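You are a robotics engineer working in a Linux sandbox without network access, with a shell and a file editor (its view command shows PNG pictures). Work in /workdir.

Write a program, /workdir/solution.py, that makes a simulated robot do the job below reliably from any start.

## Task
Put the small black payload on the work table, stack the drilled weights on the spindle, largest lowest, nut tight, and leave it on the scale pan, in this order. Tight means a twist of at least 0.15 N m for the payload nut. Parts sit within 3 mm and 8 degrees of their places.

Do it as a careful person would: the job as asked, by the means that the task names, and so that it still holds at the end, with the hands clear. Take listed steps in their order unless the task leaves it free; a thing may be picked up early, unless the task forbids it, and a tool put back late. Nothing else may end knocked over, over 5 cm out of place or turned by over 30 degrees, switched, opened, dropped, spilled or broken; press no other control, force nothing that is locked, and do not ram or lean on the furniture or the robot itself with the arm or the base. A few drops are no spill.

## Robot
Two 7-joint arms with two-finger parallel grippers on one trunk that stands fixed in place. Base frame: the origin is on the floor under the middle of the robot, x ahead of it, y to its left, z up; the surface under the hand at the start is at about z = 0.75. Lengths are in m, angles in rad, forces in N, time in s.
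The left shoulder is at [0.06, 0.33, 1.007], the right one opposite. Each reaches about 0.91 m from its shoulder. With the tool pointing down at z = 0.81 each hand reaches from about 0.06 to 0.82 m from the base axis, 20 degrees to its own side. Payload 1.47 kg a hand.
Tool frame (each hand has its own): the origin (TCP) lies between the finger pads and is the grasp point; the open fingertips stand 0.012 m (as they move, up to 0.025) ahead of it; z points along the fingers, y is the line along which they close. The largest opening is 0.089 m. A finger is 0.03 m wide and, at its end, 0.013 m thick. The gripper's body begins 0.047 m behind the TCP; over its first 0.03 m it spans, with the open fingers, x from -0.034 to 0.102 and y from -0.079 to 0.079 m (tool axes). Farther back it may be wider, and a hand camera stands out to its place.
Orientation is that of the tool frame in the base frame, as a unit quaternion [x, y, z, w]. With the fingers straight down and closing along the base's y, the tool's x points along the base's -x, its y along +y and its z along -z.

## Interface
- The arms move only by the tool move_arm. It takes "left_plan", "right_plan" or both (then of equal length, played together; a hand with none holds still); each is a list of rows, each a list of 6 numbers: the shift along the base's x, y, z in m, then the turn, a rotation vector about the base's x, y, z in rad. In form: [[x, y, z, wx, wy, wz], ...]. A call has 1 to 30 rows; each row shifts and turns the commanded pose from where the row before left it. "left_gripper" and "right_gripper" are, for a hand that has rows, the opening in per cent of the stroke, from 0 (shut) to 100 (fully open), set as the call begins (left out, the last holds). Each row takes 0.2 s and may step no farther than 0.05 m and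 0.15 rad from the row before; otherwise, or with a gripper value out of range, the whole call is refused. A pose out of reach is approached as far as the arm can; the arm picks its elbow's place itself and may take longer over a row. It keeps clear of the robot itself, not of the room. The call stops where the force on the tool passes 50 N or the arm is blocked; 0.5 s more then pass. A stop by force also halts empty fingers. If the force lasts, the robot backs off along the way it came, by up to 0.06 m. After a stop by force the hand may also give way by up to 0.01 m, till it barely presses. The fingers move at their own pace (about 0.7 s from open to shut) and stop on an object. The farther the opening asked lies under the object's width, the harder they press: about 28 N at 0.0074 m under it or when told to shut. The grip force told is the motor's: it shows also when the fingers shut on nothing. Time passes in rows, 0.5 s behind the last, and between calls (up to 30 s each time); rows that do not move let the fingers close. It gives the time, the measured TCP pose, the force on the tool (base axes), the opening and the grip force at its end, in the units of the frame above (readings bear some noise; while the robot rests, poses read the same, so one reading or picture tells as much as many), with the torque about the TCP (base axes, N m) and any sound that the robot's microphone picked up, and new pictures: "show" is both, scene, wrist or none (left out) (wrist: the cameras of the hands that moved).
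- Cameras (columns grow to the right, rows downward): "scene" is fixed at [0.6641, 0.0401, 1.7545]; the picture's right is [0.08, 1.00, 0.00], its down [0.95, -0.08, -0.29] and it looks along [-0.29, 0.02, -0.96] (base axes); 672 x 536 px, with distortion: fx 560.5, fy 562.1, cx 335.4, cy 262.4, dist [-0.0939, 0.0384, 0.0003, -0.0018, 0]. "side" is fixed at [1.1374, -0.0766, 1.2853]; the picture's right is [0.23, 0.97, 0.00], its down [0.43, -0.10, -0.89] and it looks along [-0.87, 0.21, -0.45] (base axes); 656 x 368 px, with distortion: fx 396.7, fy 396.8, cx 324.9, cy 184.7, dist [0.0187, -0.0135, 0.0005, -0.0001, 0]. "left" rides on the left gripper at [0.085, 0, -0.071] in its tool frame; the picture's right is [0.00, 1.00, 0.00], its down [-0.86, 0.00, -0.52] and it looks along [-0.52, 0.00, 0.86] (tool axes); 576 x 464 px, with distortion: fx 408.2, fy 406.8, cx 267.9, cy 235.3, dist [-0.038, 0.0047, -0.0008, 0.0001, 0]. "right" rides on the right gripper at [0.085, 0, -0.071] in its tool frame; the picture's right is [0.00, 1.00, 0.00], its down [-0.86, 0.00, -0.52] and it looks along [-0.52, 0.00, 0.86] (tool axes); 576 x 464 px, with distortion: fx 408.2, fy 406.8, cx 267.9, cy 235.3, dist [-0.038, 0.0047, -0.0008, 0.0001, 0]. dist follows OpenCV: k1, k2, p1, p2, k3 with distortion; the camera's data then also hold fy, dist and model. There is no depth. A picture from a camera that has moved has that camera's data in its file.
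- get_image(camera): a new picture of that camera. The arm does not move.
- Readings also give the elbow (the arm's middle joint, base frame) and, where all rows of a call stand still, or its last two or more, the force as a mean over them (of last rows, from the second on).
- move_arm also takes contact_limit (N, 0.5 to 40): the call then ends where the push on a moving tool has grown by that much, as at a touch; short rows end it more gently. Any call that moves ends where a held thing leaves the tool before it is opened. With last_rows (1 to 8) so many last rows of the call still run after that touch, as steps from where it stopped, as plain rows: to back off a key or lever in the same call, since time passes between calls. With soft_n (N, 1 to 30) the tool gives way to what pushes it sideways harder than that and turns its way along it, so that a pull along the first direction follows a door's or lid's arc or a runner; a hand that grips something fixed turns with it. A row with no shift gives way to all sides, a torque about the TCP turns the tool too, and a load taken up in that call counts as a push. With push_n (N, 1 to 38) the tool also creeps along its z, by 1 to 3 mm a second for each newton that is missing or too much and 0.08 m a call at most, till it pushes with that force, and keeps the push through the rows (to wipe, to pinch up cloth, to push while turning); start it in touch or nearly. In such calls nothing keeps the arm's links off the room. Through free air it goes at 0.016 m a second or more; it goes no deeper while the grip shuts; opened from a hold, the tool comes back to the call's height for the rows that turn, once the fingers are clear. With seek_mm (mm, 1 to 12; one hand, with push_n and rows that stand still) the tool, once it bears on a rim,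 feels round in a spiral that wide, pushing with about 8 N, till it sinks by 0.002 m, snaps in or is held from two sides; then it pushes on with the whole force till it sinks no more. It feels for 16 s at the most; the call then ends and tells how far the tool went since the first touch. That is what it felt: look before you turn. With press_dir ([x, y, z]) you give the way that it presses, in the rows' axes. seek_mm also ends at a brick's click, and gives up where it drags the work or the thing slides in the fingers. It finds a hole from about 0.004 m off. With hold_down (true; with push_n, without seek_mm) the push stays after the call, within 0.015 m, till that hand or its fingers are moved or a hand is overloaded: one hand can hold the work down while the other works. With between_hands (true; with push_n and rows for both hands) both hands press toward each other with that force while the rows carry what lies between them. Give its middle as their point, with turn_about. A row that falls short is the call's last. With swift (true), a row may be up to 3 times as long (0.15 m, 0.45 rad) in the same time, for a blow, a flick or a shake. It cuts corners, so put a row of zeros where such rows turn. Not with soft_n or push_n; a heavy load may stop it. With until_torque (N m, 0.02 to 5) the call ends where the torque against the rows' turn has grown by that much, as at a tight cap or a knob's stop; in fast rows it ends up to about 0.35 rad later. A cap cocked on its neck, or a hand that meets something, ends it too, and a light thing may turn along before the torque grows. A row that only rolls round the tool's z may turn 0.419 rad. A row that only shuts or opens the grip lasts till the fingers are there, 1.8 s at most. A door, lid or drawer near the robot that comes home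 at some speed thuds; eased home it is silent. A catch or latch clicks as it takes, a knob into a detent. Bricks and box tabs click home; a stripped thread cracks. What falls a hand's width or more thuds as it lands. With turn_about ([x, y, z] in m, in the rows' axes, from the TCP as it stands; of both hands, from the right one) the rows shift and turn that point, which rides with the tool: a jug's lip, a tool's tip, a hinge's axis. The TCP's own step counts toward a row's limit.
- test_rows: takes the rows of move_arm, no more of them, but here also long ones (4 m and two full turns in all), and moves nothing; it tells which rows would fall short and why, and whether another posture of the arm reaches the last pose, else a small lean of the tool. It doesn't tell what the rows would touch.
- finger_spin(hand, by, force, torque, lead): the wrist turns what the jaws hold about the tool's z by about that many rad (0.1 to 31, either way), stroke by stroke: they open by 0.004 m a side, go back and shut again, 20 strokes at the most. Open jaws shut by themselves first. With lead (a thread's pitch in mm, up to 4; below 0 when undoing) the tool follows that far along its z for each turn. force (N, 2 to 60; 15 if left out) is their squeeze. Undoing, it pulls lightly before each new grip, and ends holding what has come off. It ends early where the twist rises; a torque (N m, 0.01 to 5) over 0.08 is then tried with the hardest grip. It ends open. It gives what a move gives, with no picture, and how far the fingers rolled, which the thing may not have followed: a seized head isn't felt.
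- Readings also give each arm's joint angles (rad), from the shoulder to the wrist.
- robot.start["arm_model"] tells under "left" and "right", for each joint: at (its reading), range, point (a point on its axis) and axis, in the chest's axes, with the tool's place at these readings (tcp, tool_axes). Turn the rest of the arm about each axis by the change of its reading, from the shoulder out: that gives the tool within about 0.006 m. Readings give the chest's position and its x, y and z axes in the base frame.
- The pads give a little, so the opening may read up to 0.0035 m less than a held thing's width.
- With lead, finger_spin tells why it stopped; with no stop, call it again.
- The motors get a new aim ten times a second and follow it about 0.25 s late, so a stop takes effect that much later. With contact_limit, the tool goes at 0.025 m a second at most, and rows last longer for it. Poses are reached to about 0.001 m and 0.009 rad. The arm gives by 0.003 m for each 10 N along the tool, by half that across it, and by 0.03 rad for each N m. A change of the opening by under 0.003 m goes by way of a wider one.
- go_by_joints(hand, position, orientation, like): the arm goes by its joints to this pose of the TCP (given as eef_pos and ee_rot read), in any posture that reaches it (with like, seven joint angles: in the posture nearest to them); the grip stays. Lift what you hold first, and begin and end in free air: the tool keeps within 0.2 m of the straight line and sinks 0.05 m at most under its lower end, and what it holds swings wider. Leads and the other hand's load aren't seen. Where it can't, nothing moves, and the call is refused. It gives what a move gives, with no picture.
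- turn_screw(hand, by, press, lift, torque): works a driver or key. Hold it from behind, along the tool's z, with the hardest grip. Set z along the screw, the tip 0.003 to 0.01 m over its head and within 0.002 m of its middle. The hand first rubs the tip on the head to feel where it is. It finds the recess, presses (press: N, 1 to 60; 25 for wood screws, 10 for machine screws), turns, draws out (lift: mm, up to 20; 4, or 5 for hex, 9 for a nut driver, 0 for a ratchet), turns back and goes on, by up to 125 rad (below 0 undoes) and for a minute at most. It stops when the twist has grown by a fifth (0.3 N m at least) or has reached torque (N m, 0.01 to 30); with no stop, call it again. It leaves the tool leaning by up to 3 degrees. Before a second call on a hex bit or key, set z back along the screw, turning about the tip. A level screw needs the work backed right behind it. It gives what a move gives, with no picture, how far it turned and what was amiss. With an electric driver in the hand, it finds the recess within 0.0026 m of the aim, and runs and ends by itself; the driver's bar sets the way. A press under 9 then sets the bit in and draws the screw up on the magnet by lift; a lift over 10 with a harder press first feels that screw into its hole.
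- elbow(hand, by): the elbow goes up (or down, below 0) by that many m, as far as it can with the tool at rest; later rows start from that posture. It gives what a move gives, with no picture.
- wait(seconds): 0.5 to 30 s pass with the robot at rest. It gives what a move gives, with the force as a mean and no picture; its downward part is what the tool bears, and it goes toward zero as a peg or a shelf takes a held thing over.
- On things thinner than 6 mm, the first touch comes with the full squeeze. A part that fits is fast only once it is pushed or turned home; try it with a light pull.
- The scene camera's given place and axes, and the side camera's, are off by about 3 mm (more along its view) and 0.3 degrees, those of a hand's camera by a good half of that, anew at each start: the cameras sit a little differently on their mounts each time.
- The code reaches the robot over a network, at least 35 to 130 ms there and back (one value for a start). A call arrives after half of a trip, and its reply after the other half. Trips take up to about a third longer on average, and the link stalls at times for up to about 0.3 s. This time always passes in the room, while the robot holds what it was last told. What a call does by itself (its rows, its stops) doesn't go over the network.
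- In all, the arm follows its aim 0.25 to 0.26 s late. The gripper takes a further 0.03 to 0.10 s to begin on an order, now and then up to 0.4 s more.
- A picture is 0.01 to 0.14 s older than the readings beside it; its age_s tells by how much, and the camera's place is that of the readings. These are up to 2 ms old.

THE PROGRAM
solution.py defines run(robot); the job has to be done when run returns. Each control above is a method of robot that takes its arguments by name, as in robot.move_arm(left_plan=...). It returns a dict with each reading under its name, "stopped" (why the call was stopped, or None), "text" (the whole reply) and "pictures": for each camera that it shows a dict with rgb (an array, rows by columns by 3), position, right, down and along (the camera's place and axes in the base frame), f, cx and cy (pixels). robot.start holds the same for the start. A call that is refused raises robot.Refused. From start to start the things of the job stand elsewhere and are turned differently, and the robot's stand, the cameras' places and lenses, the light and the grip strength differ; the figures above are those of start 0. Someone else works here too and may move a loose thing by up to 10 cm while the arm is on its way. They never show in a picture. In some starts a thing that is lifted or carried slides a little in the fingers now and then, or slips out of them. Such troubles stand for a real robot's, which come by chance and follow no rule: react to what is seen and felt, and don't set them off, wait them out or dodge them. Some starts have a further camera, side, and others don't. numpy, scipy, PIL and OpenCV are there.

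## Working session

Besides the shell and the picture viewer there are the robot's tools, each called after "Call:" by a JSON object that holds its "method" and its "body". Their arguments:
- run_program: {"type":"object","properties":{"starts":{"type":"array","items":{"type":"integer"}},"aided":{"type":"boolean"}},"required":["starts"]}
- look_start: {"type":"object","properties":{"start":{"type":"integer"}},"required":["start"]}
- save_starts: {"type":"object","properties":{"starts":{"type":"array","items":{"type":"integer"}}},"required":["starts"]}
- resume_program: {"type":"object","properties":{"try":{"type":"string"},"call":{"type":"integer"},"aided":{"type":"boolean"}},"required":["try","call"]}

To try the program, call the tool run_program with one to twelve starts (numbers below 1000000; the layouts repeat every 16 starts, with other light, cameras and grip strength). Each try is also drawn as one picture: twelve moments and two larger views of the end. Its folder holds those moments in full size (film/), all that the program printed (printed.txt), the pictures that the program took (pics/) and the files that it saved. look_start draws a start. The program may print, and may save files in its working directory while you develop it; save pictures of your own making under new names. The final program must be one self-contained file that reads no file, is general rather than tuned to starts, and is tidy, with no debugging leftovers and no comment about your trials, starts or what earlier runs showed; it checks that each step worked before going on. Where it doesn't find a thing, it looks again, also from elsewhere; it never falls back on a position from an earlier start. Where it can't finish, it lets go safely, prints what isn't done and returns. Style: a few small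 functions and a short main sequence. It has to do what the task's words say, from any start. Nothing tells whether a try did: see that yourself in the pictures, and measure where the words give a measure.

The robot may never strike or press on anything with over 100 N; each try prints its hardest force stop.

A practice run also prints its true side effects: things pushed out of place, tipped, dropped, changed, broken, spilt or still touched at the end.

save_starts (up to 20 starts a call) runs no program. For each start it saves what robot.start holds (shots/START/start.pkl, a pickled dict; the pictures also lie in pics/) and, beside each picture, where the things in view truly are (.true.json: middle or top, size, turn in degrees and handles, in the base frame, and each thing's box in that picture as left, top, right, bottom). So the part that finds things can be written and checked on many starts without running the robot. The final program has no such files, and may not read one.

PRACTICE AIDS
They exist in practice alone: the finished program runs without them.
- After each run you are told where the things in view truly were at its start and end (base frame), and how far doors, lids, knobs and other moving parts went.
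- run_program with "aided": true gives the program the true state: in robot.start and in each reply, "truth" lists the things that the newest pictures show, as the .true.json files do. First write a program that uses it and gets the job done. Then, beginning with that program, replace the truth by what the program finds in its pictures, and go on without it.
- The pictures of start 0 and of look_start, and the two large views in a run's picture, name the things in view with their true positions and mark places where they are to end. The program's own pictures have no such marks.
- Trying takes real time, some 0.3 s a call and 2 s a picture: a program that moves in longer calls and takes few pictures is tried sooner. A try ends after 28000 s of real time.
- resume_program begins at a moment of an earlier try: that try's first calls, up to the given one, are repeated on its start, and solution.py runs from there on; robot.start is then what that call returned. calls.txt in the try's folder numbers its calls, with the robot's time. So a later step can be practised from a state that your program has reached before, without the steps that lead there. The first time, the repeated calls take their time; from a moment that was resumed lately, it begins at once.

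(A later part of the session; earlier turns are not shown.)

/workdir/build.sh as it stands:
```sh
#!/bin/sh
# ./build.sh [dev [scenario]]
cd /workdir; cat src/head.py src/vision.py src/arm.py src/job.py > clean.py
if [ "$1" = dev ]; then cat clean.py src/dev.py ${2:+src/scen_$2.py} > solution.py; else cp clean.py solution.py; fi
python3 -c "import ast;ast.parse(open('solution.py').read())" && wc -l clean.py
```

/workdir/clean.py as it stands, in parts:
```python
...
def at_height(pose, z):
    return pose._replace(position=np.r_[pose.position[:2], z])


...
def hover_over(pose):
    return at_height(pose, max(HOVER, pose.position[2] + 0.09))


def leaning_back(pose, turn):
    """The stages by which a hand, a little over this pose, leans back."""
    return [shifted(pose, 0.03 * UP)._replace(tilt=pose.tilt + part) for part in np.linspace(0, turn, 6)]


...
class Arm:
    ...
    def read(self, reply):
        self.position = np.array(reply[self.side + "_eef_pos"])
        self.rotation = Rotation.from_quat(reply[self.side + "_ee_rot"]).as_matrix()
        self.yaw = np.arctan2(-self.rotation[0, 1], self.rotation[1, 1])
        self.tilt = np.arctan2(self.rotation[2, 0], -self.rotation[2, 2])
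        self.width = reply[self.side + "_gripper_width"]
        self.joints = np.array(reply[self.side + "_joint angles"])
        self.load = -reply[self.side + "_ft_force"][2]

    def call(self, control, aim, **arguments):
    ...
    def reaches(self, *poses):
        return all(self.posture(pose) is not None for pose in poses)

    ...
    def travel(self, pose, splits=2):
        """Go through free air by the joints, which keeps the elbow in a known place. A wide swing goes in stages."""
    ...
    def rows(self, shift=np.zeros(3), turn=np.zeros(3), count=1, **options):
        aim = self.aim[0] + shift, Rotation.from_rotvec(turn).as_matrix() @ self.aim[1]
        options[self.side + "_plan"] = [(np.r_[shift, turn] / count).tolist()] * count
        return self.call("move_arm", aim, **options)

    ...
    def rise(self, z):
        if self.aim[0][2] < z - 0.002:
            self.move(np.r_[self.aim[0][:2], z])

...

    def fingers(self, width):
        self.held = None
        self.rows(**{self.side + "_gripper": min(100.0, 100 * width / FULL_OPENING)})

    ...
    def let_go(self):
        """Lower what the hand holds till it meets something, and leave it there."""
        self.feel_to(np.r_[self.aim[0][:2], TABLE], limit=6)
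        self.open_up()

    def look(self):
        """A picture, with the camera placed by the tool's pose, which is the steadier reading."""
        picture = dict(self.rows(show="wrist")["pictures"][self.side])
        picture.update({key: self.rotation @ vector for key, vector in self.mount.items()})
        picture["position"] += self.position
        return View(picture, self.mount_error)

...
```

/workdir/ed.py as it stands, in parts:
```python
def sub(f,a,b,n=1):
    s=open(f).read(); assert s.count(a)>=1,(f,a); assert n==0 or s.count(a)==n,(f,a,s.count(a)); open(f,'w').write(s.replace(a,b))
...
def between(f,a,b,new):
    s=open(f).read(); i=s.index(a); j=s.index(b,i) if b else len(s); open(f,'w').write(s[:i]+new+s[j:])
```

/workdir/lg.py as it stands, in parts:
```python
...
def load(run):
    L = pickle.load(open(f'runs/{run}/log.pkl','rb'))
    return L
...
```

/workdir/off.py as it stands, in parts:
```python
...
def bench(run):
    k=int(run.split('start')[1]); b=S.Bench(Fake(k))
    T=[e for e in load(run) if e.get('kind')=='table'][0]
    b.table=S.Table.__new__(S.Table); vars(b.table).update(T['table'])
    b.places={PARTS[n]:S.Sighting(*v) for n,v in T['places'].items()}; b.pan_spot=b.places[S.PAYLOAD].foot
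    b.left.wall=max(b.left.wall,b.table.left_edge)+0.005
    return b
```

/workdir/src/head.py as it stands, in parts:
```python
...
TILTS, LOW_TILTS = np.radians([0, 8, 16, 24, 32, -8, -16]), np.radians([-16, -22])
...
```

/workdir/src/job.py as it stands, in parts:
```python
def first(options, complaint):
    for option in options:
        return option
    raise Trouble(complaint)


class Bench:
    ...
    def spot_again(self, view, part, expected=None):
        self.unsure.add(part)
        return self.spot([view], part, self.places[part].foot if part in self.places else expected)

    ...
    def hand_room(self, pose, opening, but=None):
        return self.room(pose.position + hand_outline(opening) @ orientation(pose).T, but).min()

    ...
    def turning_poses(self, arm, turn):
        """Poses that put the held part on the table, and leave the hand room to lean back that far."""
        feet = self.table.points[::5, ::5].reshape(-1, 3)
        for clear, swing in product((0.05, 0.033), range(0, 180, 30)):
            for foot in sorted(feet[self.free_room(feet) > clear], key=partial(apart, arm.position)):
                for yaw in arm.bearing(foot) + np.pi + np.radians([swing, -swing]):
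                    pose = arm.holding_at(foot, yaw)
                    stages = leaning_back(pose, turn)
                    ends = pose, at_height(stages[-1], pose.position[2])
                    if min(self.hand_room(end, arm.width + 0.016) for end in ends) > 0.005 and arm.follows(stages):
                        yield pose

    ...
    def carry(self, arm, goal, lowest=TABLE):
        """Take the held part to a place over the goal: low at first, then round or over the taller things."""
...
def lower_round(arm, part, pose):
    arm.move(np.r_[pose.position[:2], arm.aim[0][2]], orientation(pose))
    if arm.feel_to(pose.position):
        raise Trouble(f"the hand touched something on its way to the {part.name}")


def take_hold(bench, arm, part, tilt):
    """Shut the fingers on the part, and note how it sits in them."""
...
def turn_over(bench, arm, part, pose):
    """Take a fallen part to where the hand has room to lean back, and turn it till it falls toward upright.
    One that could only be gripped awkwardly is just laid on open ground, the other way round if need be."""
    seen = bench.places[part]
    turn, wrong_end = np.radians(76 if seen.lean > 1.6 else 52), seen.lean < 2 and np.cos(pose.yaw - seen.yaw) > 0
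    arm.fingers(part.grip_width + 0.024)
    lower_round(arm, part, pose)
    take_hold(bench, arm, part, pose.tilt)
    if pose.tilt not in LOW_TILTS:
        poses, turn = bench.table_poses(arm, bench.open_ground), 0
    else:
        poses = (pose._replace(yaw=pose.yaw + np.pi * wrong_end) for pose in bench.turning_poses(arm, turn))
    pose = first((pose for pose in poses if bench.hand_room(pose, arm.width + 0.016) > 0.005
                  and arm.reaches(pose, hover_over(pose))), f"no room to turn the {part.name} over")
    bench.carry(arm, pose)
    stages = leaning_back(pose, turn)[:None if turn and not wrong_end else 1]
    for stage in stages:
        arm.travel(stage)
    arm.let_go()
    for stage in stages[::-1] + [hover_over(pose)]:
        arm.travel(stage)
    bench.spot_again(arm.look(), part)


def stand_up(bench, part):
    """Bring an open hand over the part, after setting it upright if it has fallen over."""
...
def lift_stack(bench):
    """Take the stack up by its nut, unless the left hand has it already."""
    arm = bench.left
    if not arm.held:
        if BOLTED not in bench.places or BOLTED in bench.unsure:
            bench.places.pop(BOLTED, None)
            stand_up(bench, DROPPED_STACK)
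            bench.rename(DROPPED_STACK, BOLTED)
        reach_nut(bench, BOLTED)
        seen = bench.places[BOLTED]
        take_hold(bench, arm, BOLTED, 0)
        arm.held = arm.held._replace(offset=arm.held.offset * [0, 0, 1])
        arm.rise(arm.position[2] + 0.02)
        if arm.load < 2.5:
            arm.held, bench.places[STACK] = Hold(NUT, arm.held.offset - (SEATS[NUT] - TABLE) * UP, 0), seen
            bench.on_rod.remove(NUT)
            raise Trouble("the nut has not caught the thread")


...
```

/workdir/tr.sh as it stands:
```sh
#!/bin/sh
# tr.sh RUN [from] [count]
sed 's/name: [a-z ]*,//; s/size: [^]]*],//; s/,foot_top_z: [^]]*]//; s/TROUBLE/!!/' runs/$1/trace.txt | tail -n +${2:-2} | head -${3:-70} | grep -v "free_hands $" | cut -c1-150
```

```bash
cd /workdir && cp -r src src_v5 && cat > /tmp/x.py <<'E'
from ed import *
sub(J, '''        arm.rise(arm.position[2] + 0.02)
        if arm.load < 2.5:
''', '''        arm.rise(arm.position[2] + 0.02)
        if arm.load() < 2.5:
''')
sub(A, '''        self.load = -reply[self.side + "_ft_force"][2]
''', '')
sub(A, '''    def fingers(self, width):
''', '''    def load(self):
        """The weight that hangs in the fingers."""
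        return -self.rows(count=3)[self.side + "_mean force"][2]

    def fingers(self, width):
''')
sub(J, '''                    stages = leaning_back(pose, turn)
                    ends = pose, at_height(stages[-1], pose.position[2])
''', '''                    stages = leaning_back(pose._replace(tilt=min(pose.tilt, LOW_TILTS[0])), turn)
                    ends = [at_height(stage, pose.position[2]) for stage in (stages[0], stages[-1])]
''')
between(J, '    if pose.tilt not in LOW_TILTS:\n', '    pose = first((pose for pose in poses if bench.hand_room', '''    poses = (pose._replace(yaw=pose.yaw + np.pi * wrong_end) for pose in bench.turning_poses(arm, turn))
''')
E
cat ed.py; PYTHONPATH=. python3 /tmp/x.py; grep -n "def turn_over" -A24 src/job.py
```

```text
def sub(f,a,b,n=1):
    s=open(f).read(); assert s.count(a)>=1,(f,a); assert n==0 or s.count(a)==n,(f,a,s.count(a)); open(f,'w').write(s.replace(a,b))
H,V,A,J,D='src/head.py','src/vision.py','src/arm.py','src/job.py','src/dev.py'
def between(f,a,b,new):
    s=open(f).read(); i=s.index(a); j=s.index(b,i) if b else len(s); open(f,'w').write(s[:i]+new+s[j:])
216:def turn_over(bench, arm, part, pose):
217-    """Take a fallen part to where the hand has room to lean back, and turn it till it falls toward upright.
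218-    One that could only be gripped awkwardly is just laid on open ground, the other way round if need be."""
219-    seen = bench.places[part]
220-    turn, wrong_end = np.radians(76 if seen.lean > 1.6 else 52), seen.lean < 2 and np.cos(pose.yaw - seen.yaw) > 0
221-    arm.fingers(part.grip_width + 0.024)
222-    lower_round(arm, part, pose)
223-    take_hold(bench, arm, part, pose.tilt)
224-    poses = (pose._replace(yaw=pose.yaw + np.pi * wrong_end) for pose in bench.turning_poses(arm, turn))
225-    pose = first((pose for pose in poses if bench.hand_room(pose, arm.width + 0.016) > 0.005
226-                  and arm.reaches(pose, hover_over(pose))), f"no room to turn the {part.name} over")
227-    bench.carry(arm, pose)
228-    stages = leaning_back(pose, turn)[:None if turn and not wrong_end else 1]
229-    for stage in stages:
230-        arm.travel(stage)
231-    arm.let_go()
232-    for stage in stages[::-1] + [hover_over(pose)]:
233-        arm.travel(stage)
234-    bench.spot_again(arm.look(), part)
235-
236-
237-def stand_up(bench, part):
238-    """Bring an open hand over the part, after setting it upright if it has fallen over."""
239-    for _ in range(6):
240-        arm, pose = approach(bench, part)
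```

```bash
cd /workdir && cat > /tmp/x.py <<'E'
from ed import *
between(J, 'def turn_over(bench', 'def stand_up(', '''def turn_over(bench, arm, part, grip):
    """Take a fallen part to where the hand has room to lean back, and turn it till it falls toward upright.
    One that could only be gripped awkwardly is just laid there, facing the way that suits the next grip."""
    seen = bench.places[part]
    turn, wrong_end = np.radians(76 if seen.lean > 1.6 else 52), seen.lean < 2 and np.cos(grip.yaw - seen.yaw) > 0
    arm.fingers(part.grip_width + 0.024)
    lower_round(arm, part, grip)
    take_hold(bench, arm, part, grip.tilt)
    poses = (pose._replace(yaw=pose.yaw + np.pi * wrong_end) for pose in bench.turning_poses(arm, turn))
    pose = first((pose for pose in poses if bench.hand_room(pose, arm.width + 0.016) > 0.005
                  and arm.reaches(pose, hover_over(pose))), f"no room to turn the {part.name} over")
    bench.carry(arm, pose)
    stages = leaning_back(pose, turn)[:1 if wrong_end or grip.tilt not in LOW_TILTS else None]
    for stage in stages:
        arm.travel(stage)
    arm.let_go()
    for stage in stages[::-1] + [hover_over(pose)]:
        arm.travel(stage)
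    bench.spoiled.clear()
    bench.spot_again(arm.look(), part)


''')
E
PYTHONPATH=. python3 /tmp/x.py; ./build.sh dev
```

```text
1142 clean.py
```

Call:
{"method": "run_program", "body": {"starts": [32,33,34,35,42,43,46,47], "aided": true}}

```text
start 32: the program ran to its end; ended at 448 s after 246 calls; force stops 0; side effects: none; picture: runs/032_start32/film.png
truly, at the start (base frame, m): small black payload middle [0.493, 0.222, 0.875], turned 9.0 degrees; work table top [0.657, -0.15, 0.75], turned 0.0 degrees; scale pan top [0.496, 0.227, 0.857], turned 1.0 degrees; payload spindle middle [0.253, 0.024, 0.785], turned -87.0 degrees; large drilled weight middle [0.364, -0.011, 0.76], turned -25.0 degrees; medium drilled weight middle [0.614, 0.081, 0.758], turned 144.0 degrees; small drilled weight middle [0.477, 0.005, 0.756], turned -152.0 degrees; payload nut middle [0.619, -0.069, 0.757], turned 48.0 degrees; two kilo iron weight middle [0.382, 0.218, 0.879], turned 37.0 degrees; steel scale pan middle [0.44, 0.226, 0.851], turned 1.0 degrees; scale power switch middle [0.324, 0.187, 0.805], turned to 12.0 degrees (shut -12.0, open 12.0); five hundred gram iron weight middle [0.396, -0.128, 0.769], turned -6.0 degrees; one kilo iron weight middle [0.3, -0.136, 0.773], turned 4.0 degrees; bench scale middle [0.441, 0.199, 0.802], turned 1.0 degrees; zero key middle [0.488, 0.096, 0.821], slid to -0.0 (shut 0.0, open 0.001); tare key middle [0.506, 0.096, 0.821], slid to -0.0 (shut 0.0, open 0.001)
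truly, at the end (base frame, m): small black payload middle [0.632, 0.22, 0.768], turned 9.0 degrees; scale pan top [0.496, 0.227, 0.857], turned 1.0 degrees; payload spindle middle [0.494, 0.223, 0.892], turned 7.0 degrees; large drilled weight middle [0.495, 0.223, 0.877], turned -14.0 degrees; medium drilled weight middle [0.495, 0.223, 0.896], turned 176.0 degrees; small drilled weight middle [0.495, 0.223, 0.911], turned -30.0 degrees; payload nut middle [0.494, 0.223, 0.924], turned 112.0 degrees; lid middle [0.27, -0.485, 0.96], turned -55.0 degrees; water bottle middle [0.27, -0.485, 0.856], turned -55.0 degrees; ballast tub middle [0.378, -0.462, 0.793], turned 28.0 degrees; jar lid middle [0.585, -0.415, 0.834], turned -35.0 degrees; lab beaker middle [0.418, -0.312, 0.797], turned 65.0 degrees; unit key middle [0.524, 0.097, 0.821], slid to -0.0 (shut 0.0, open 0.001)
truly, parts that move: scale power switch turns from -12 (shut) to 12 (open) degrees: 12 at the start, 12 to 12 on the way, 12 at the end; zero key slides from 0 (shut) to 1 (open) mm: -0 at the start, -0 to -0 on the way, -0 at the end; tare key slides from 0 (shut) to 1 (open) mm: -0 at the start, -0 to -0 on the way, -0 at the end; pieces key slides from 0 (shut) to 1 (open) mm: -0 at the start, -0 to -0 on the way, -0 at the end; unit key slides from 0 (shut) to 1 (open) mm: -0 at the start, -0 to -0 on the way, -0 at the end; memory plus key slides from 0 (shut) to 1 (open) mm: -0 at the start, -0 to -0 on the way, -0 at the end; cal key slides from 0 (shut) to 1 (open) mm: -0 at the start, -0 to -0 on the way, -0 at the end; weight case lid turns from 0 (shut) to 105 (open) degrees: -0 at the start, -0 to -0 on the way, -0 at the end
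Could not put the large weight on the spindle: the hand touched something on its way to the large weight.
The nut is tight: 0.20 N m.
Done.

start 33: the program ran to its end; ended at 1357 s after 527 calls; force stops 0; side effects: load large on the floor; load medium on the floor; load small on the floor; load spindle on the floor; load nut on the floor; picture: runs/032_start33/film.png
truly, at the start (base frame, m): small black payload middle [0.662, 0.182, 0.875], turned 13.0 degrees; work table top [0.807, -0.2, 0.75], turned 0.0 degrees; scale pan top [0.665, 0.186, 0.857], turned 5.0 degrees; payload spindle middle [0.415, 0.111, 0.785], turned 2.0 degrees; large drilled weight middle [0.42, -0.033, 0.76], turned 83.0 degrees; medium drilled weight middle [0.511, -0.038, 0.758], turned 174.0 degrees; small drilled weight middle [0.725, -0.133, 0.756], turned -4.0 degrees; payload nut middle [0.613, -0.087, 0.757], turned -92.0 degrees; two kilo iron weight middle [0.551, 0.171, 0.879], turned 40.0 degrees; one kilo iron weight middle [0.45, -0.186, 0.773], turned 4.0 degrees; scale power switch middle [0.495, 0.136, 0.805], turned to 12.0 degrees (shut -12.0, open 12.0); five hundred gram iron weight middle [0.546, -0.178, 0.769], turned -6.0 degrees; wooden weight tray middle [0.54, -0.185, 0.758], turned 0.0 degrees; steel scale pan middle [0.609, 0.182, 0.851], turned 5.0 degrees; steel weighing bowl middle [0.45, -0.35, 0.774], turned 0.0 degrees; lid middle [0.42, -0.535, 0.96], turned -55.0 degrees
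truly, at the end (base frame, m): small black payload middle [0.417, 0.212, 0.768], turned -168.0 degrees; work table top [0.807, -0.2, 0.75], turned 0.0 degrees; scale pan top [0.665, 0.186, 0.857], turned 5.0 degrees; payload spindle middle [0.374, 0.165, 0.023], turned 108.0 degrees; large drilled weight middle [0.388, 0.169, 0.023], turned -75.0 degrees; medium drilled weight middle [0.37, 0.164, 0.023], turned -72.0 degrees; small drilled weight middle [0.356, 0.159, 0.023], turned 108.0 degrees; payload nut middle [0.343, 0.155, 0.023], turned 106.0 degrees; lid middle [0.42, -0.535, 0.96], turned -55.0 degrees; water bottle middle [0.42, -0.535, 0.856], turned -55.0 degrees; two kilo iron weight middle [0.551, 0.171, 0.879], turned 40.0 degrees; steel scale pan middle [0.609, 0.182, 0.851], turned 5.0 degrees; zero key middle [0.664, 0.055, 0.821], slid to -0.0 (shut 0.0, open 0.001); tare key middle [0.682, 0.057, 0.821], slid to -0.0 (shut 0.0, open 0.001); unit key middle [0.7, 0.058, 0.821], slid to -0.0 (shut 0.0, open 0.001); pieces key middle [0.66, 0.04, 0.809], slid to -0.0 (shut 0.0, open 0.001)
truly, parts that move: scale power switch turns from -12 (shut) to 12 (open) degrees: 12 at the start, 12 to 12 on the way, 12 at the end; zero key slides from 0 (shut) to 1 (open) mm: -0 at the start, -0 to -0 on the way, -0 at the end; tare key slides from 0 (shut) to 1 (open) mm: -0 at the start, -0 to -0 on the way, -0 at the end; unit key slides from 0 (shut) to 1 (open) mm: -0 at the start, -0 to -0 on the way, -0 at the end; pieces key slides from 0 (shut) to 1 (open) mm: -0 at the start, -0 to -0 on the way, -0 at the end; memory plus key slides from 0 (shut) to 1 (open) mm: -0 at the start, -0 to -0 on the way, -0 at the end; cal key slides from 0 (shut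) to 1 (open) mm: -0 at the start, -0 to -0 on the way, -0 at the end; weight case lid turns from 0 (shut) to 105 (open) degrees: -0 at the start, -0 to -0 on the way, -0 at the end
Could not put the large weight on the spindle: the spindle slipped out of the fingers.
Could not put the large weight on the spindle: the spindle is not where it was seen.
Could not put the large weight on the spindle: the large weight slipped out of the fingers.
Could not put the medium weight on the spindle: the medium weight slipped out of the fingers.
Could not put the nut on the spindle: the nut slipped out of the fingers.
Could not tighten the nut: the bolted stack is nowhere to be seen.
Could not tighten the nut: the dropped stack is nowhere to be seen.
Could not tighten the nut: the dropped stack is nowhere to be seen.
Could not tighten the nut: the dropped stack is nowhere to be seen.
Could not tighten the nut: the dropped stack is nowhere to be seen.
Could not tighten the nut: the dropped stack is nowhere to be seen.
Could not tighten the nut: the dropped stack is nowhere to be seen.
Not done: tighten the nut; leave the stack on the pan.

start 34: the program ran to its end; ended at 444 s after 220 calls; force stops 0; side effects: none; picture: runs/032_start34/film.png
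truly, at the start (base frame, m): small black payload middle [0.59, 0.218, 0.875], turned 12.0 degrees; work table top [0.757, -0.2, 0.75], turned 0.0 degrees; scale pan top [0.594, 0.223, 0.857], turned 4.0 degrees; payload spindle middle [0.553, -0.05, 0.785], turned -127.0 degrees; large drilled weight middle [0.452, -0.011, 0.76], turned -137.0 degrees; medium drilled weight middle [0.721, 0.062, 0.758], turned -130.0 degrees; small drilled weight middle [0.727, -0.103, 0.756], turned -105.0 degrees; payload nut middle [0.381, -0.034, 0.757], turned -44.0 degrees; two kilo iron weight middle [0.48, 0.209, 0.879], turned 40.0 degrees; scale power switch middle [0.423, 0.175, 0.805], turned to 12.0 degrees (shut -12.0, open 12.0); steel scale pan middle [0.538, 0.219, 0.851], turned 4.0 degrees; one kilo iron weight middle [0.4, -0.186, 0.773], turned 4.0 degrees; bench scale middle [0.54, 0.193, 0.802], turned 4.0 degrees; five hundred gram iron weight middle [0.496, -0.178, 0.769], turned -6.0 degrees; wooden weight tray middle [0.49, -0.185, 0.758], turned 0.0 degrees; zero key middle [0.591, 0.092, 0.821], slid to -0.0 (shut 0.0, open 0.001)
truly, at the end (base frame, m): small black payload middle [0.733, 0.219, 0.768], turned 12.0 degrees; work table top [0.757, -0.2, 0.75], turned 0.0 degrees; scale pan top [0.594, 0.223, 0.857], turned 4.0 degrees; payload spindle middle [0.593, 0.215, 0.892], turned -65.0 degrees; large drilled weight middle [0.593, 0.216, 0.877], turned -76.0 degrees; medium drilled weight middle [0.593, 0.215, 0.896], turned -69.0 degrees; small drilled weight middle [0.593, 0.216, 0.911], turned -134.0 degrees; payload nut middle [0.593, 0.215, 0.924], turned -10.0 degrees; lid middle [0.37, -0.535, 0.96], turned -55.0 degrees; water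 bottle middle [0.37, -0.535, 0.856], turned -55.0 degrees; two kilo iron weight middle [0.48, 0.209, 0.879], turned 40.0 degrees; steel scale pan middle [0.538, 0.219, 0.851], turned 4.0 degrees; unit key middle [0.627, 0.094, 0.821], slid to -0.0 (shut 0.0, open 0.001); tare key middle [0.609, 0.093, 0.821], slid to -0.0 (shut 0.0, open 0.001); zero key middle [0.591, 0.092, 0.821], slid to -0.0 (shut 0.0, open 0.001); ballast tub middle [0.478, -0.512, 0.793], turned 28.0 degrees
truly, parts that move: scale power switch turns from -12 (shut) to 12 (open) degrees: 12 at the start, 12 to 12 on the way, 12 at the end; zero key slides from 0 (shut) to 1 (open) mm: -0 at the start, -0 to -0 on the way, -0 at the end; pieces key slides from 0 (shut) to 1 (open) mm: -0 at the start, -0 to -0 on the way, -0 at the end; unit key slides from 0 (shut) to 1 (open) mm: -0 at the start, -0 to -0 on the way, -0 at the end; tare key slides from 0 (shut) to 1 (open) mm: -0 at the start, -0 to -0 on the way, -0 at the end; memory plus key slides from 0 (shut) to 1 (open) mm: -0 at the start, -0 to -0 on the way, -0 at the end; cal key slides from 0 (shut) to 1 (open) mm: -0 at the start, -0 to -0 on the way, -0 at the end; weight case lid turns from 0 (shut) to 105 (open) degrees: -0 at the start, -0 to -0 on the way, -0 at the end
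The nut is tight: 0.25 N m.
Done.

start 35: the program ran to its end; ended at 447 s after 227 calls; force stops 0; side effects: none; picture: runs/032_start35/film.png
truly, at the start (base frame, m): small black payload middle [0.512, 0.266, 0.875], turned 9.0 degrees; scale pan top [0.516, 0.271, 0.857], turned 1.0 degrees; payload spindle middle [0.376, -0.003, 0.785], turned -121.0 degrees; large drilled weight middle [0.289, 0.192, 0.76], turned -21.0 degrees; medium drilled weight middle [0.538, 0.043, 0.758], turned -12.0 degrees; small drilled weight middle [0.684, 0.056, 0.756], turned 106.0 degrees; payload nut middle [0.672, -0.08, 0.757], turned 146.0 degrees; two kilo iron weight middle [0.401, 0.262, 0.879], turned 37.0 degrees; steel scale pan middle [0.46, 0.27, 0.851], turned 1.0 degrees; scale power switch middle [0.343, 0.231, 0.805], turned to 12.0 degrees (shut -12.0, open 12.0); zero key middle [0.507, 0.14, 0.821], slid to -0.0 (shut 0.0, open 0.001); bench scale middle [0.46, 0.243, 0.802], turned 1.0 degrees; tare key middle [0.524, 0.14, 0.821], slid to -0.0 (shut 0.0, open 0.001); pieces key middle [0.502, 0.125, 0.809], slid to -0.0 (shut 0.0, open 0.001); unit key middle [0.542, 0.14, 0.821], slid to -0.0 (shut 0.0, open 0.001); memory plus key middle [0.52, 0.125, 0.809], slid to -0.0 (shut 0.0, open 0.001)
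truly, at the end (base frame, m): small black payload middle [0.653, 0.268, 0.768], turned 9.0 degrees; scale pan top [0.516, 0.271, 0.857], turned 1.0 degrees; payload spindle middle [0.513, 0.261, 0.892], turned -39.0 degrees; large drilled weight middle [0.512, 0.261, 0.877], turned 61.0 degrees; medium drilled weight middle [0.513, 0.262, 0.896], turned 71.0 degrees; small drilled weight middle [0.514, 0.262, 0.911], turned 106.0 degrees; payload nut middle [0.513, 0.261, 0.924], turned -163.0 degrees; lid middle [0.32, -0.485, 0.96], turned -55.0 degrees; water bottle middle [0.32, -0.485, 0.856], turned -55.0 degrees; ballast tub middle [0.428, -0.462, 0.793], turned 28.0 degrees; unit key middle [0.542, 0.14, 0.821], slid to -0.0 (shut 0.0, open 0.001); tare key middle [0.524, 0.14, 0.821], slid to -0.0 (shut 0.0, open 0.001); lab beaker middle [0.468, -0.312, 0.797], turned 65.0 degrees
truly, parts that move: scale power switch turns from -12 (shut) to 12 (open) degrees: 12 at the start, 12 to 12 on the way, 12 at the end; zero key slides from 0 (shut) to 1 (open) mm: -0 at the start, -0 to -0 on the way, -0 at the end; tare key slides from 0 (shut) to 1 (open) mm: -0 at the start, -0 to -0 on the way, -0 at the end; pieces key slides from 0 (shut) to 1 (open) mm: -0 at the start, -0 to -0 on the way, -0 at the end; unit key slides from 0 (shut) to 1 (open) mm: -0 at the start, -0 to -0 on the way, -0 at the end; memory plus key slides from 0 (shut) to 1 (open) mm: -0 at the start, -0 to -0 on the way, -0 at the end; cal key slides from 0 (shut) to 1 (open) mm: -0 at the start, -0 to -0 on the way, -0 at the end; weight case lid turns from 0 (shut) to 105 (open) degrees: -0 at the start, -0 to -0 on the way, -0 at the end
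The nut is tight: 0.27 N m.
Done.

start 42: the program ran to its end; ended at 480 s after 244 calls; force stops 0; side effects: none; picture: runs/032_start42/film.png
truly, at the start (base frame, m): small black payload middle [0.59, 0.223, 0.875], turned 8.0 degrees; scale pan top [0.594, 0.227, 0.857], turned 0.0 degrees; payload spindle middle [0.369, 0.135, 0.785], turned 54.0 degrees; large drilled weight middle [0.444, 0.007, 0.76], turned 113.0 degrees; medium drilled weight middle [0.595, -0.008, 0.758], turned 21.0 degrees; small drilled weight middle [0.695, 0.142, 0.756], turned 91.0 degrees; payload nut middle [0.365, -0.014, 0.757], turned -174.0 degrees; two kilo iron weight middle [0.479, 0.221, 0.879], turned 36.0 degrees; scale power switch middle [0.42, 0.191, 0.805], turned to 12.0 degrees (shut -12.0, open 12.0); steel scale pan middle [0.538, 0.227, 0.851], turned 0.0 degrees; one kilo iron weight middle [0.4, -0.136, 0.773], turned 4.0 degrees; five hundred gram iron weight middle [0.496, -0.128, 0.769], turned -6.0 degrees; bench scale middle [0.538, 0.201, 0.802], turned 0.0 degrees; wooden weight tray middle [0.49, -0.135, 0.758], turned 0.0 degrees; zero key middle [0.582, 0.097, 0.821], slid to -0.0 (shut 0.0, open 0.001); pieces key middle [0.577, 0.082, 0.809], slid to -0.0 (shut 0.0, open 0.001)
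truly, at the end (base frame, m): small black payload middle [0.735, 0.227, 0.768], turned 8.0 degrees; scale pan top [0.594, 0.227, 0.857], turned 0.0 degrees; payload spindle middle [0.59, 0.221, 0.892], turned 107.0 degrees; large drilled weight middle [0.59, 0.222, 0.877], turned 85.0 degrees; medium drilled weight middle [0.591, 0.222, 0.896], turned 12.0 degrees; small drilled weight middle [0.59, 0.222, 0.911], turned 79.0 degrees; payload nut middle [0.59, 0.221, 0.924], turned -150.0 degrees; lid middle [0.37, -0.485, 0.96], turned -55.0 degrees; water bottle middle [0.37, -0.485, 0.856], turned -55.0 degrees; two kilo iron weight middle [0.479, 0.221, 0.879], turned 36.0 degrees; steel scale pan middle [0.538, 0.227, 0.851], turned 0.0 degrees; unit key middle [0.618, 0.097, 0.821], slid to -0.0 (shut 0.0, open 0.001); tare key middle [0.6, 0.097, 0.821], slid to -0.0 (shut 0.0, open 0.001); zero key middle [0.582, 0.097, 0.821], slid to -0.0 (shut 0.0, open 0.001); ballast tub middle [0.478, -0.462, 0.793], turned 28.0 degrees; cal key middle [0.613, 0.082, 0.809], slid to -0.0 (shut 0.0, open 0.001)
truly, parts that move: scale power switch turns from -12 (shut) to 12 (open) degrees: 12 at the start, 12 to 12 on the way, 12 at the end; zero key slides from 0 (shut) to 1 (open) mm: -0 at the start, -0 to -0 on the way, -0 at the end; pieces key slides from 0 (shut) to 1 (open) mm: -0 at the start, -0 to -0 on the way, -0 at the end; tare key slides from 0 (shut) to 1 (open) mm: -0 at the start, -0 to -0 on the way, -0 at the end; unit key slides from 0 (shut) to 1 (open) mm: -0 at the start, -0 to -0 on the way, -0 at the end; cal key slides from 0 (shut) to 1 (open) mm: -0 at the start, -0 to -0 on the way, -0 at the end; memory plus key slides from 0 (shut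) to 1 (open) mm: -0 at the start, -0 to -0 on the way, -0 at the end
The nut is tight: 0.23 N m.
Done.

start 43: the program ran to its end; ended at 1413 s after 806 calls; force stops 0; side effects: none; picture: runs/032_start43/film.png
truly, at the start (base frame, m): small black payload middle [0.49, 0.223, 0.875], turned 8.0 degrees; work table top [0.657, -0.15, 0.75], turned 0.0 degrees; scale pan top [0.494, 0.227, 0.857], turned 0.0 degrees; payload spindle middle [0.259, 0.174, 0.785], turned -114.0 degrees; large drilled weight middle [0.348, 0.01, 0.76], turned -94.0 degrees; medium drilled weight middle [0.248, 0.005, 0.758], turned 103.0 degrees; small drilled weight middle [0.62, 0.133, 0.756], turned -175.0 degrees; payload nut middle [0.604, -0.051, 0.757], turned 99.0 degrees; two kilo iron weight middle [0.379, 0.221, 0.879], turned 36.0 degrees; steel scale pan middle [0.438, 0.227, 0.851], turned 0.0 degrees; scale power switch middle [0.32, 0.191, 0.805], turned to 12.0 degrees (shut -12.0, open 12.0); bench scale middle [0.438, 0.201, 0.802], turned 0.0 degrees; five hundred gram iron weight middle [0.396, -0.128, 0.769], turned -6.0 degrees; zero key middle [0.482, 0.097, 0.821], slid to -0.0 (shut 0.0, open 0.001); one kilo iron weight middle [0.3, -0.136, 0.773], turned 4.0 degrees; tare key middle [0.5, 0.097, 0.821], slid to -0.0 (shut 0.0, open 0.001)
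truly, at the end (base frame, m): small black payload middle [0.638, 0.228, 0.768], turned 8.0 degrees; work table top [0.657, -0.15, 0.75], turned 0.0 degrees; scale pan top [0.494, 0.227, 0.857], turned 0.0 degrees; payload spindle middle [0.432, -0.012, 0.785], turned -94.0 degrees; large drilled weight middle [0.431, -0.012, 0.77], turned -95.0 degrees; medium drilled weight middle [0.432, -0.012, 0.789], turned 103.0 degrees; small drilled weight middle [0.62, 0.133, 0.756], turned -175.0 degrees; payload nut middle [0.604, -0.051, 0.757], turned 99.0 degrees; lid middle [0.27, -0.485, 0.96], turned -55.0 degrees; water bottle middle [0.27, -0.485, 0.856], turned -55.0 degrees; ballast tub middle [0.378, -0.462, 0.793], turned 28.0 degrees; jar lid middle [0.585, -0.415, 0.834], turned -35.0 degrees; lab beaker middle [0.418, -0.312, 0.797], turned 65.0 degrees; unit key middle [0.518, 0.097, 0.821], slid to -0.0 (shut 0.0, open 0.001)
truly, parts that move: scale power switch turns from -12 (shut) to 12 (open) degrees: 12 at the start, 12 to 12 on the way, 12 at the end; zero key slides from 0 (shut) to 1 (open) mm: -0 at the start, -0 to -0 on the way, -0 at the end; tare key slides from 0 (shut) to 1 (open) mm: -0 at the start, -0 to -0 on the way, -0 at the end; unit key slides from 0 (shut) to 1 (open) mm: -0 at the start, -0 to -0 on the way, -0 at the end; pieces key slides from 0 (shut) to 1 (open) mm: -0 at the start, -0 to -0 on the way, -0 at the end; memory plus key slides from 0 (shut) to 1 (open) mm: -0 at the start, -0 to -0 on the way, -0 at the end; cal key slides from 0 (shut) to 1 (open) mm: -0 at the start, -0 to -0 on the way, -0 at the end; weight case lid turns from 0 (shut) to 105 (open) degrees: -0 at the start, -0 to -0 on the way, -0 at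 the end
Could not put the large weight on the spindle: the hand touched something on its way to the large weight.
Could not put the small weight on the spindle: the small weight is not where it was seen.
Could not put the small weight on the spindle: the small weight is not where it was seen.
Could not put the small weight on the spindle: the small weight is not where it was seen.
Could not put the small weight on the spindle: the small weight is not where it was seen.
Could not put the small weight on the spindle: the small weight is not where it was seen.
Could not put the small weight on the spindle: the small weight is not where it was seen.
Could not put the small weight on the spindle: the small weight is not where it was seen.
Not done: put the small weight on the spindle; put the nut on the spindle; tighten the nut; leave the stack on the pan.

start 46: the program ran to its end; ended at 556 s after 284 calls; force stops 0; side effects: none; picture: runs/032_start46/film.png
truly, at the start (base frame, m): small black payload middle [0.502, 0.333, 0.875], turned -4.0 degrees; scale pan top [0.506, 0.337, 0.857], turned -12.0 degrees; payload spindle middle [0.37, 0.1, 0.785], turned -170.0 degrees; large drilled weight middle [0.442, 0.083, 0.76], turned 5.0 degrees; medium drilled weight middle [0.595, 0.081, 0.758], turned 167.0 degrees; small drilled weight middle [0.637, 0.238, 0.756], turned 95.0 degrees; payload nut middle [0.536, 0.102, 0.757], turned -136.0 degrees; one kilo iron weight middle [0.35, -0.036, 0.773], turned 4.0 degrees; five hundred gram iron weight middle [0.446, -0.028, 0.769], turned -6.0 degrees; two kilo iron weight middle [0.392, 0.355, 0.879], turned 24.0 degrees; lid middle [0.32, -0.385, 0.96], turned -55.0 degrees; lab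 beaker middle [0.468, -0.212, 0.797], turned 65.0 degrees; wooden weight tray middle [0.44, -0.035, 0.758], turned 0.0 degrees; steel weighing bowl middle [0.35, -0.2, 0.774], turned 0.0 degrees; two hundred gram iron weight middle [0.518, -0.06, 0.766], turned 10.0 degrees; hundred gram iron weight middle [0.518, -0.006, 0.764], turned -12.0 degrees
truly, at the end (base frame, m): small black payload middle [0.655, 0.341, 0.768], turned -5.0 degrees; scale pan top [0.506, 0.337, 0.857], turned -12.0 degrees; payload spindle middle [0.501, 0.328, 0.892], turned -107.0 degrees; large drilled weight middle [0.501, 0.327, 0.877], turned 67.0 degrees; medium drilled weight middle [0.502, 0.327, 0.896], turned -130.0 degrees; small drilled weight middle [0.501, 0.328, 0.911], turned 84.0 degrees; payload nut middle [0.501, 0.328, 0.924], turned -105.0 degrees; lid middle [0.32, -0.385, 0.96], turned -55.0 degrees; water bottle middle [0.32, -0.385, 0.856], turned -55.0 degrees; pencil middle [0.351, -0.599, 0.825], turned 1.0 degrees; ballast tub middle [0.428, -0.362, 0.793], turned 28.0 degrees; pen pot middle [0.335, -0.6, 0.799], turned 0.0 degrees
truly, parts that move: scale power switch turns from -12 (shut) to 12 (open) degrees: 12 at the start, 12 to 12 on the way, 12 at the end; zero key slides from 0 (shut) to 1 (open) mm: -0 at the start, -0 to -0 on the way, -0 at the end; tare key slides from 0 (shut) to 1 (open) mm: -0 at the start, -0 to -0 on the way, -0 at the end; pieces key slides from 0 (shut) to 1 (open) mm: -0 at the start, -0 to -0 on the way, -0 at the end; memory plus key slides from 0 (shut) to 1 (open) mm: -0 at the start, -0 to -0 on the way, -0 at the end; cal key slides from 0 (shut) to 1 (open) mm: -0 at the start, -0 to -0 on the way, -0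 at the end; unit key slides from 0 (shut) to 1 (open) mm: -0 at the start, -0 to -0 on the way, -0 at the end; weight case lid turns from 0 (shut) to 105 (open) degrees: -0 at the start, -0 to -0 on the way, -0 at the end
Could not put the small weight on the spindle: the fingers missed the small weight.
Could not tighten the nut: the bolted stack slipped out of the fingers.
The nut is tight: 0.24 N m.
Done.

start 47: the program ran to its end; ended at 473 s after 239 calls; force stops 0; side effects: none; picture: runs/032_start47/film.png
truly, at the start (base frame, m): small black payload middle [0.508, 0.28, 0.875], turned 10.0 degrees; work table top [0.657, -0.1, 0.75], turned 0.0 degrees; scale pan top [0.511, 0.284, 0.857], turned 2.0 degrees; payload spindle middle [0.261, 0.047, 0.785], turned -88.0 degrees; large drilled weight middle [0.362, 0.057, 0.76], turned -53.0 degrees; medium drilled weight middle [0.541, 0.066, 0.758], turned -61.0 degrees; small drilled weight middle [0.647, 0.141, 0.756], turned -14.0 degrees; payload nut middle [0.448, 0.037, 0.757], turned 167.0 degrees; two kilo iron weight middle [0.396, 0.275, 0.879], turned 38.0 degrees; steel scale pan middle [0.455, 0.283, 0.851], turned 2.0 degrees; scale power switch middle [0.339, 0.243, 0.805], turned to 12.0 degrees (shut -12.0, open 12.0); bench scale middle [0.456, 0.256, 0.802], turned 2.0 degrees; zero key middle [0.504, 0.154, 0.821], slid to -0.0 (shut 0.0, open 0.001); tare key middle [0.522, 0.154, 0.821], slid to -0.0 (shut 0.0, open 0.001); pieces key middle [0.499, 0.139, 0.809], slid to -0.0 (shut 0.0, open 0.001); unit key middle [0.54, 0.155, 0.821], slid to -0.0 (shut 0.0, open 0.001)
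truly, at the end (base frame, m): small black payload middle [0.648, 0.285, 0.768], turned 10.0 degrees; scale pan top [0.511, 0.284, 0.857], turned 2.0 degrees; payload spindle middle [0.508, 0.279, 0.892], turned -24.0 degrees; large drilled weight middle [0.508, 0.279, 0.877], turned 12.0 degrees; medium drilled weight middle [0.508, 0.278, 0.896], turned 4.0 degrees; small drilled weight middle [0.508, 0.278, 0.911], turned 118.0 degrees; payload nut middle [0.508, 0.279, 0.924], turned -150.0 degrees; lid middle [0.27, -0.435, 0.96], turned -55.0 degrees; water bottle middle [0.27, -0.435, 0.856], turned -55.0 degrees; ballast tub middle [0.378, -0.412, 0.793], turned 28.0 degrees; pencil middle [0.301, -0.649, 0.825], turned 1.0 degrees; jar lid middle [0.585, -0.365, 0.834], turned -35.0 degrees; unit key middle [0.54, 0.155, 0.821], slid to -0.0 (shut 0.0, open 0.001); tare key middle [0.522, 0.154, 0.821], slid to -0.0 (shut 0.0, open 0.001)
truly, parts that move: scale power switch turns from -12 (shut) to 12 (open) degrees: 12 at the start, 12 to 12 on the way, 12 at the end; zero key slides from 0 (shut) to 1 (open) mm: -0 at the start, -0 to -0 on the way, -0 at the end; tare key slides from 0 (shut) to 1 (open) mm: -0 at the start, -0 to -0 on the way, -0 at the end; pieces key slides from 0 (shut) to 1 (open) mm: -0 at the start, -0 to -0 on the way, -0 at the end; unit key slides from 0 (shut) to 1 (open) mm: -0 at the start, -0 to -0 on the way, -0 at the end; memory plus key slides from 0 (shut) to 1 (open) mm: -0 at the start, -0 to -0 on the way, -0 at the end; cal key slides from 0 (shut) to 1 (open) mm: -0 at the start, -0 to -0 on the way, -0 at the end; weight case lid turns from 0 (shut) to 105 (open) degrees: -0 at the start, -0 to -0 on the way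, -0 at the end
The nut is tight: 0.26 N m.
Done.
```

```bash
cd /workdir; ./tr.sh 032_start33 1 120 | grep -v "skim" | head -90
```

```text
12 t21 look_around ({spi: ([0.415,0.112],0.91),lar: ([0.419,-0.031],0.85),med: ([0.511,-0.037],0.98),sma: ([0.715,-0.129],0.98),nut: ([0.614,-0.086],0
15 t36 approach (pay,l,([0.66 ,0.179,0.885]),yaw,192,tilt,8,room,33.0,([1.1,-2.1],0.0,0),lean,0,(1.22))
18 t45 take_hold (pay,[-0.4,-0.4,28.3],([1.1,-2.1],0.0,0))
   route [[0.42,0.21]] foot z 0.942 cpu 9.0
25 t71 put_on_table [0.418 0.214 0.94 ]
25 t71 clear_pan 
28 t76 approach (spi,l,([0.415,0.114,0.82 ]),yaw,20,tilt,0,room,48.3,([-0.3,2.8],0.0,0),lean,0,(0.91))
31 t87 take_hold (spi,[-1.3,-0.0,70.4],([-0.3,2.8],0.0,0))
   route [[0.4,0.06]] foot z 0.81 cpu 0.0
  ! 35 go_by_joints stopped (left hand): the held thing left the tool; the commanded pose is now the measured one []
35 t93 put_on_table !! the spindle slipped out of the fingers
35 t93 slip_on !! the spindle slipped out of the fingers
53 t124 calibrate !! the spindle is not where it was seen
53 t124 slip_on !! the spindle is not where it was seen
58 t132 approach (spi,l,([0.4  ,0.123,0.82 ]),yaw,140,tilt,0,room,14.4,([-1.7,-1.2],0.0,0),lean,0,(0.92))
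61 t142 take_hold (spi,[1.0,0.5,69.6],([-1.7,-1.2],0.0,0))
   route [[0.4,0.06]] foot z 0.81 cpu 0.0
69 t156 put_on_table [0.399 0.061 0.94 ]
80 t174 calibrate (left,[-2.6,0.0,-0.6,0.6,1.5,-2.0],([-0.0,-0.0],))
93 t195 calibrate (right,[0.6,0.3,3.0,-0.6,1.8,0.9],([0.2,0.0],))
97 t204 approach (lar,r,([ 0.42 ,-0.033, 0.776]),yaw,83,tilt,0,room,25.6,([-0.3,-0.1],0.0,0),lean,0,(0.98))
101 t216 take_hold (lar,[0.9,0.4,24.6],([-0.6,-0.8],0.0,0))
   route [[0.4,0.06]] foot z 0.85 cpu 0.0
  ! 105 go_by_joints stopped (right hand): the held thing left the tool; the commanded pose is now the measured one [(heard,thud)]
105 t222 slip_on !! the large weight slipped out of the fingers
120 t270 approach (lar,l,([ 0.414,-0.019, 0.776]),yaw,88,tilt,0,room,14.4,([0.7,-0.1],0.0,0),lean,0,(0.98))
124 t285 take_hold (lar,[-0.9,0.1,25.4],([-0.2,0.8],0.0,0))
   route [[0.4,0.06]] foot z 0.85 cpu 0.0
129 t290 sight_rod (([0.5,-0.1],),hex,[0.0,0.0],slid,[-0.1,-0.1,-0.0],([0.1,0.9],0.4,0))
132 t298 enters (True,[-0.1,-0.8,-56.9],61.0)
134 t300 slip_on 
137 t304 approach (med,l,([ 0.509,-0.041, 0.779]),yaw,54,tilt,-8,room,11.3,([0.1,0.0],0.0,0),lean,0,(0.97))
141 t316 take_hold (med,[1.2,0.1,28.4],([0.0,-0.1],0.0,0))
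   route [[0.44,-0.02],[0.4,0.06]] foot z 0.85 cpu 0.2
  ! 143 move_arm stopped in row 4 (left hand): the held thing left the tool; the commanded pose is now the measured one []
143 t319 slip_on !! the medium weight slipped out of the fingers
159 t362 approach (med,l,([ 0.514,-0.043, 0.777]),yaw,106,tilt,0,room,12.0,([-0.5,-0.2],0.0,0),lean,0,(0.98))
163 t378 take_hold (med,[-6.8,0.1,28.0],([-0.4,0.2],0.0,0))
   route [[0.44,-0.02],[0.4,0.05]] foot z 0.85 cpu 0.2
169 t386 sight_rod (([-0.9,0.9],),hex,[-0.9,-0.2],slid,[0.0,-0.1,0.0],([0.2,0.9],0.3,0))
172 t393 enters (True,[0.5,-0.8,-39.8],40.0)
174 t395 slip_on 
178 t402 approach (sma,r,([ 0.725,-0.133, 0.778]),yaw,176,tilt,0,room,21.5,([0.3,0.0],0.0,0),lean,0,(0.96))
182 t413 take_hold (sma,[-0.4,0.5,27.7],([0.6,-0.3],0.0,0))
   route [[0.48,-0.06],[0.4,0.06]] foot z 0.85 cpu 1.4
188 t423 sight_rod (([-0.3,0.0],),hex,[-0.2,-0.4],slid,[0.0,0.1,0.1],([0.5,-1.1],0.0,0))
191 t430 enters (True,[0.4,0.5,-22.4],23.0)
193 t432 slip_on 
196 t437 approach (nut,r,([ 0.613,-0.087, 0.778]),yaw,100,tilt,0,room,12.0,([-0.1,-0.3],0.0,0),lean,0,(0.94))
200 t448 take_hold (nut,[1.3,0.3,27.9],([0.1,-1.3],0.0,1))
   route [[0.44,-0.02],[0.4,0.06]] foot z 0.85 cpu 0.6
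202 t451 slip_on !! the nut slipped out of the fingers
217 t479 approach (nut,l,([ 0.599,-0.087, 0.78 ]),yaw,100,tilt,8,room,12.0,([0.0,0.9],0.0,0),lean,0,(0.9))
221 t490 take_hold (nut,[-0.2,0.1,32.2],([0.4,0.6],0.0,0))
   route [[0.4,0.06]] foot z 0.85 cpu 0.0
226 t497 sight_rod (([-0.8,0.0],),hex,[-0.7,-0.7],slid,[-0.0,-0.0,-0.0],([0.2,0.5],0.5,0))
228 t502 enters (True,[0.2,-0.2,-3.6],10.0)
230 t504 slip_on 
236 t516 reach_nut ([0.2,0.2],0.0,0)
  ! 283 move_arm None [(heard,thud,thud)]
284 t606 turn_nut 
321 t663 reach_nut !! the bolted stack is nowhere to be seen
321 t663 tighten !! the bolted stack is nowhere to be seen
355 t758 approach !! the dropped stack is nowhere to be seen
355 t758 tighten !! the dropped stack is nowhere to be seen
389 t882 approach !! the dropped stack is nowhere to be seen
389 t882 tighten !! the dropped stack is nowhere to be seen
423 t1007 approach !! the dropped stack is nowhere to be seen
423 t1007 tighten !! the dropped stack is nowhere to be seen
457 t1119 approach !! the dropped stack is nowhere to be seen
457 t1119 tighten !! the dropped stack is nowhere to be seen
491 t1227 approach !! the dropped stack is nowhere to be seen
491 t1227 tighten !! the dropped stack is nowhere to be seen
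525 t1329 approach !! the dropped stack is nowhere to be seen
525 t1329 tighten !! the dropped stack is nowhere to be seen
cpu 544
```

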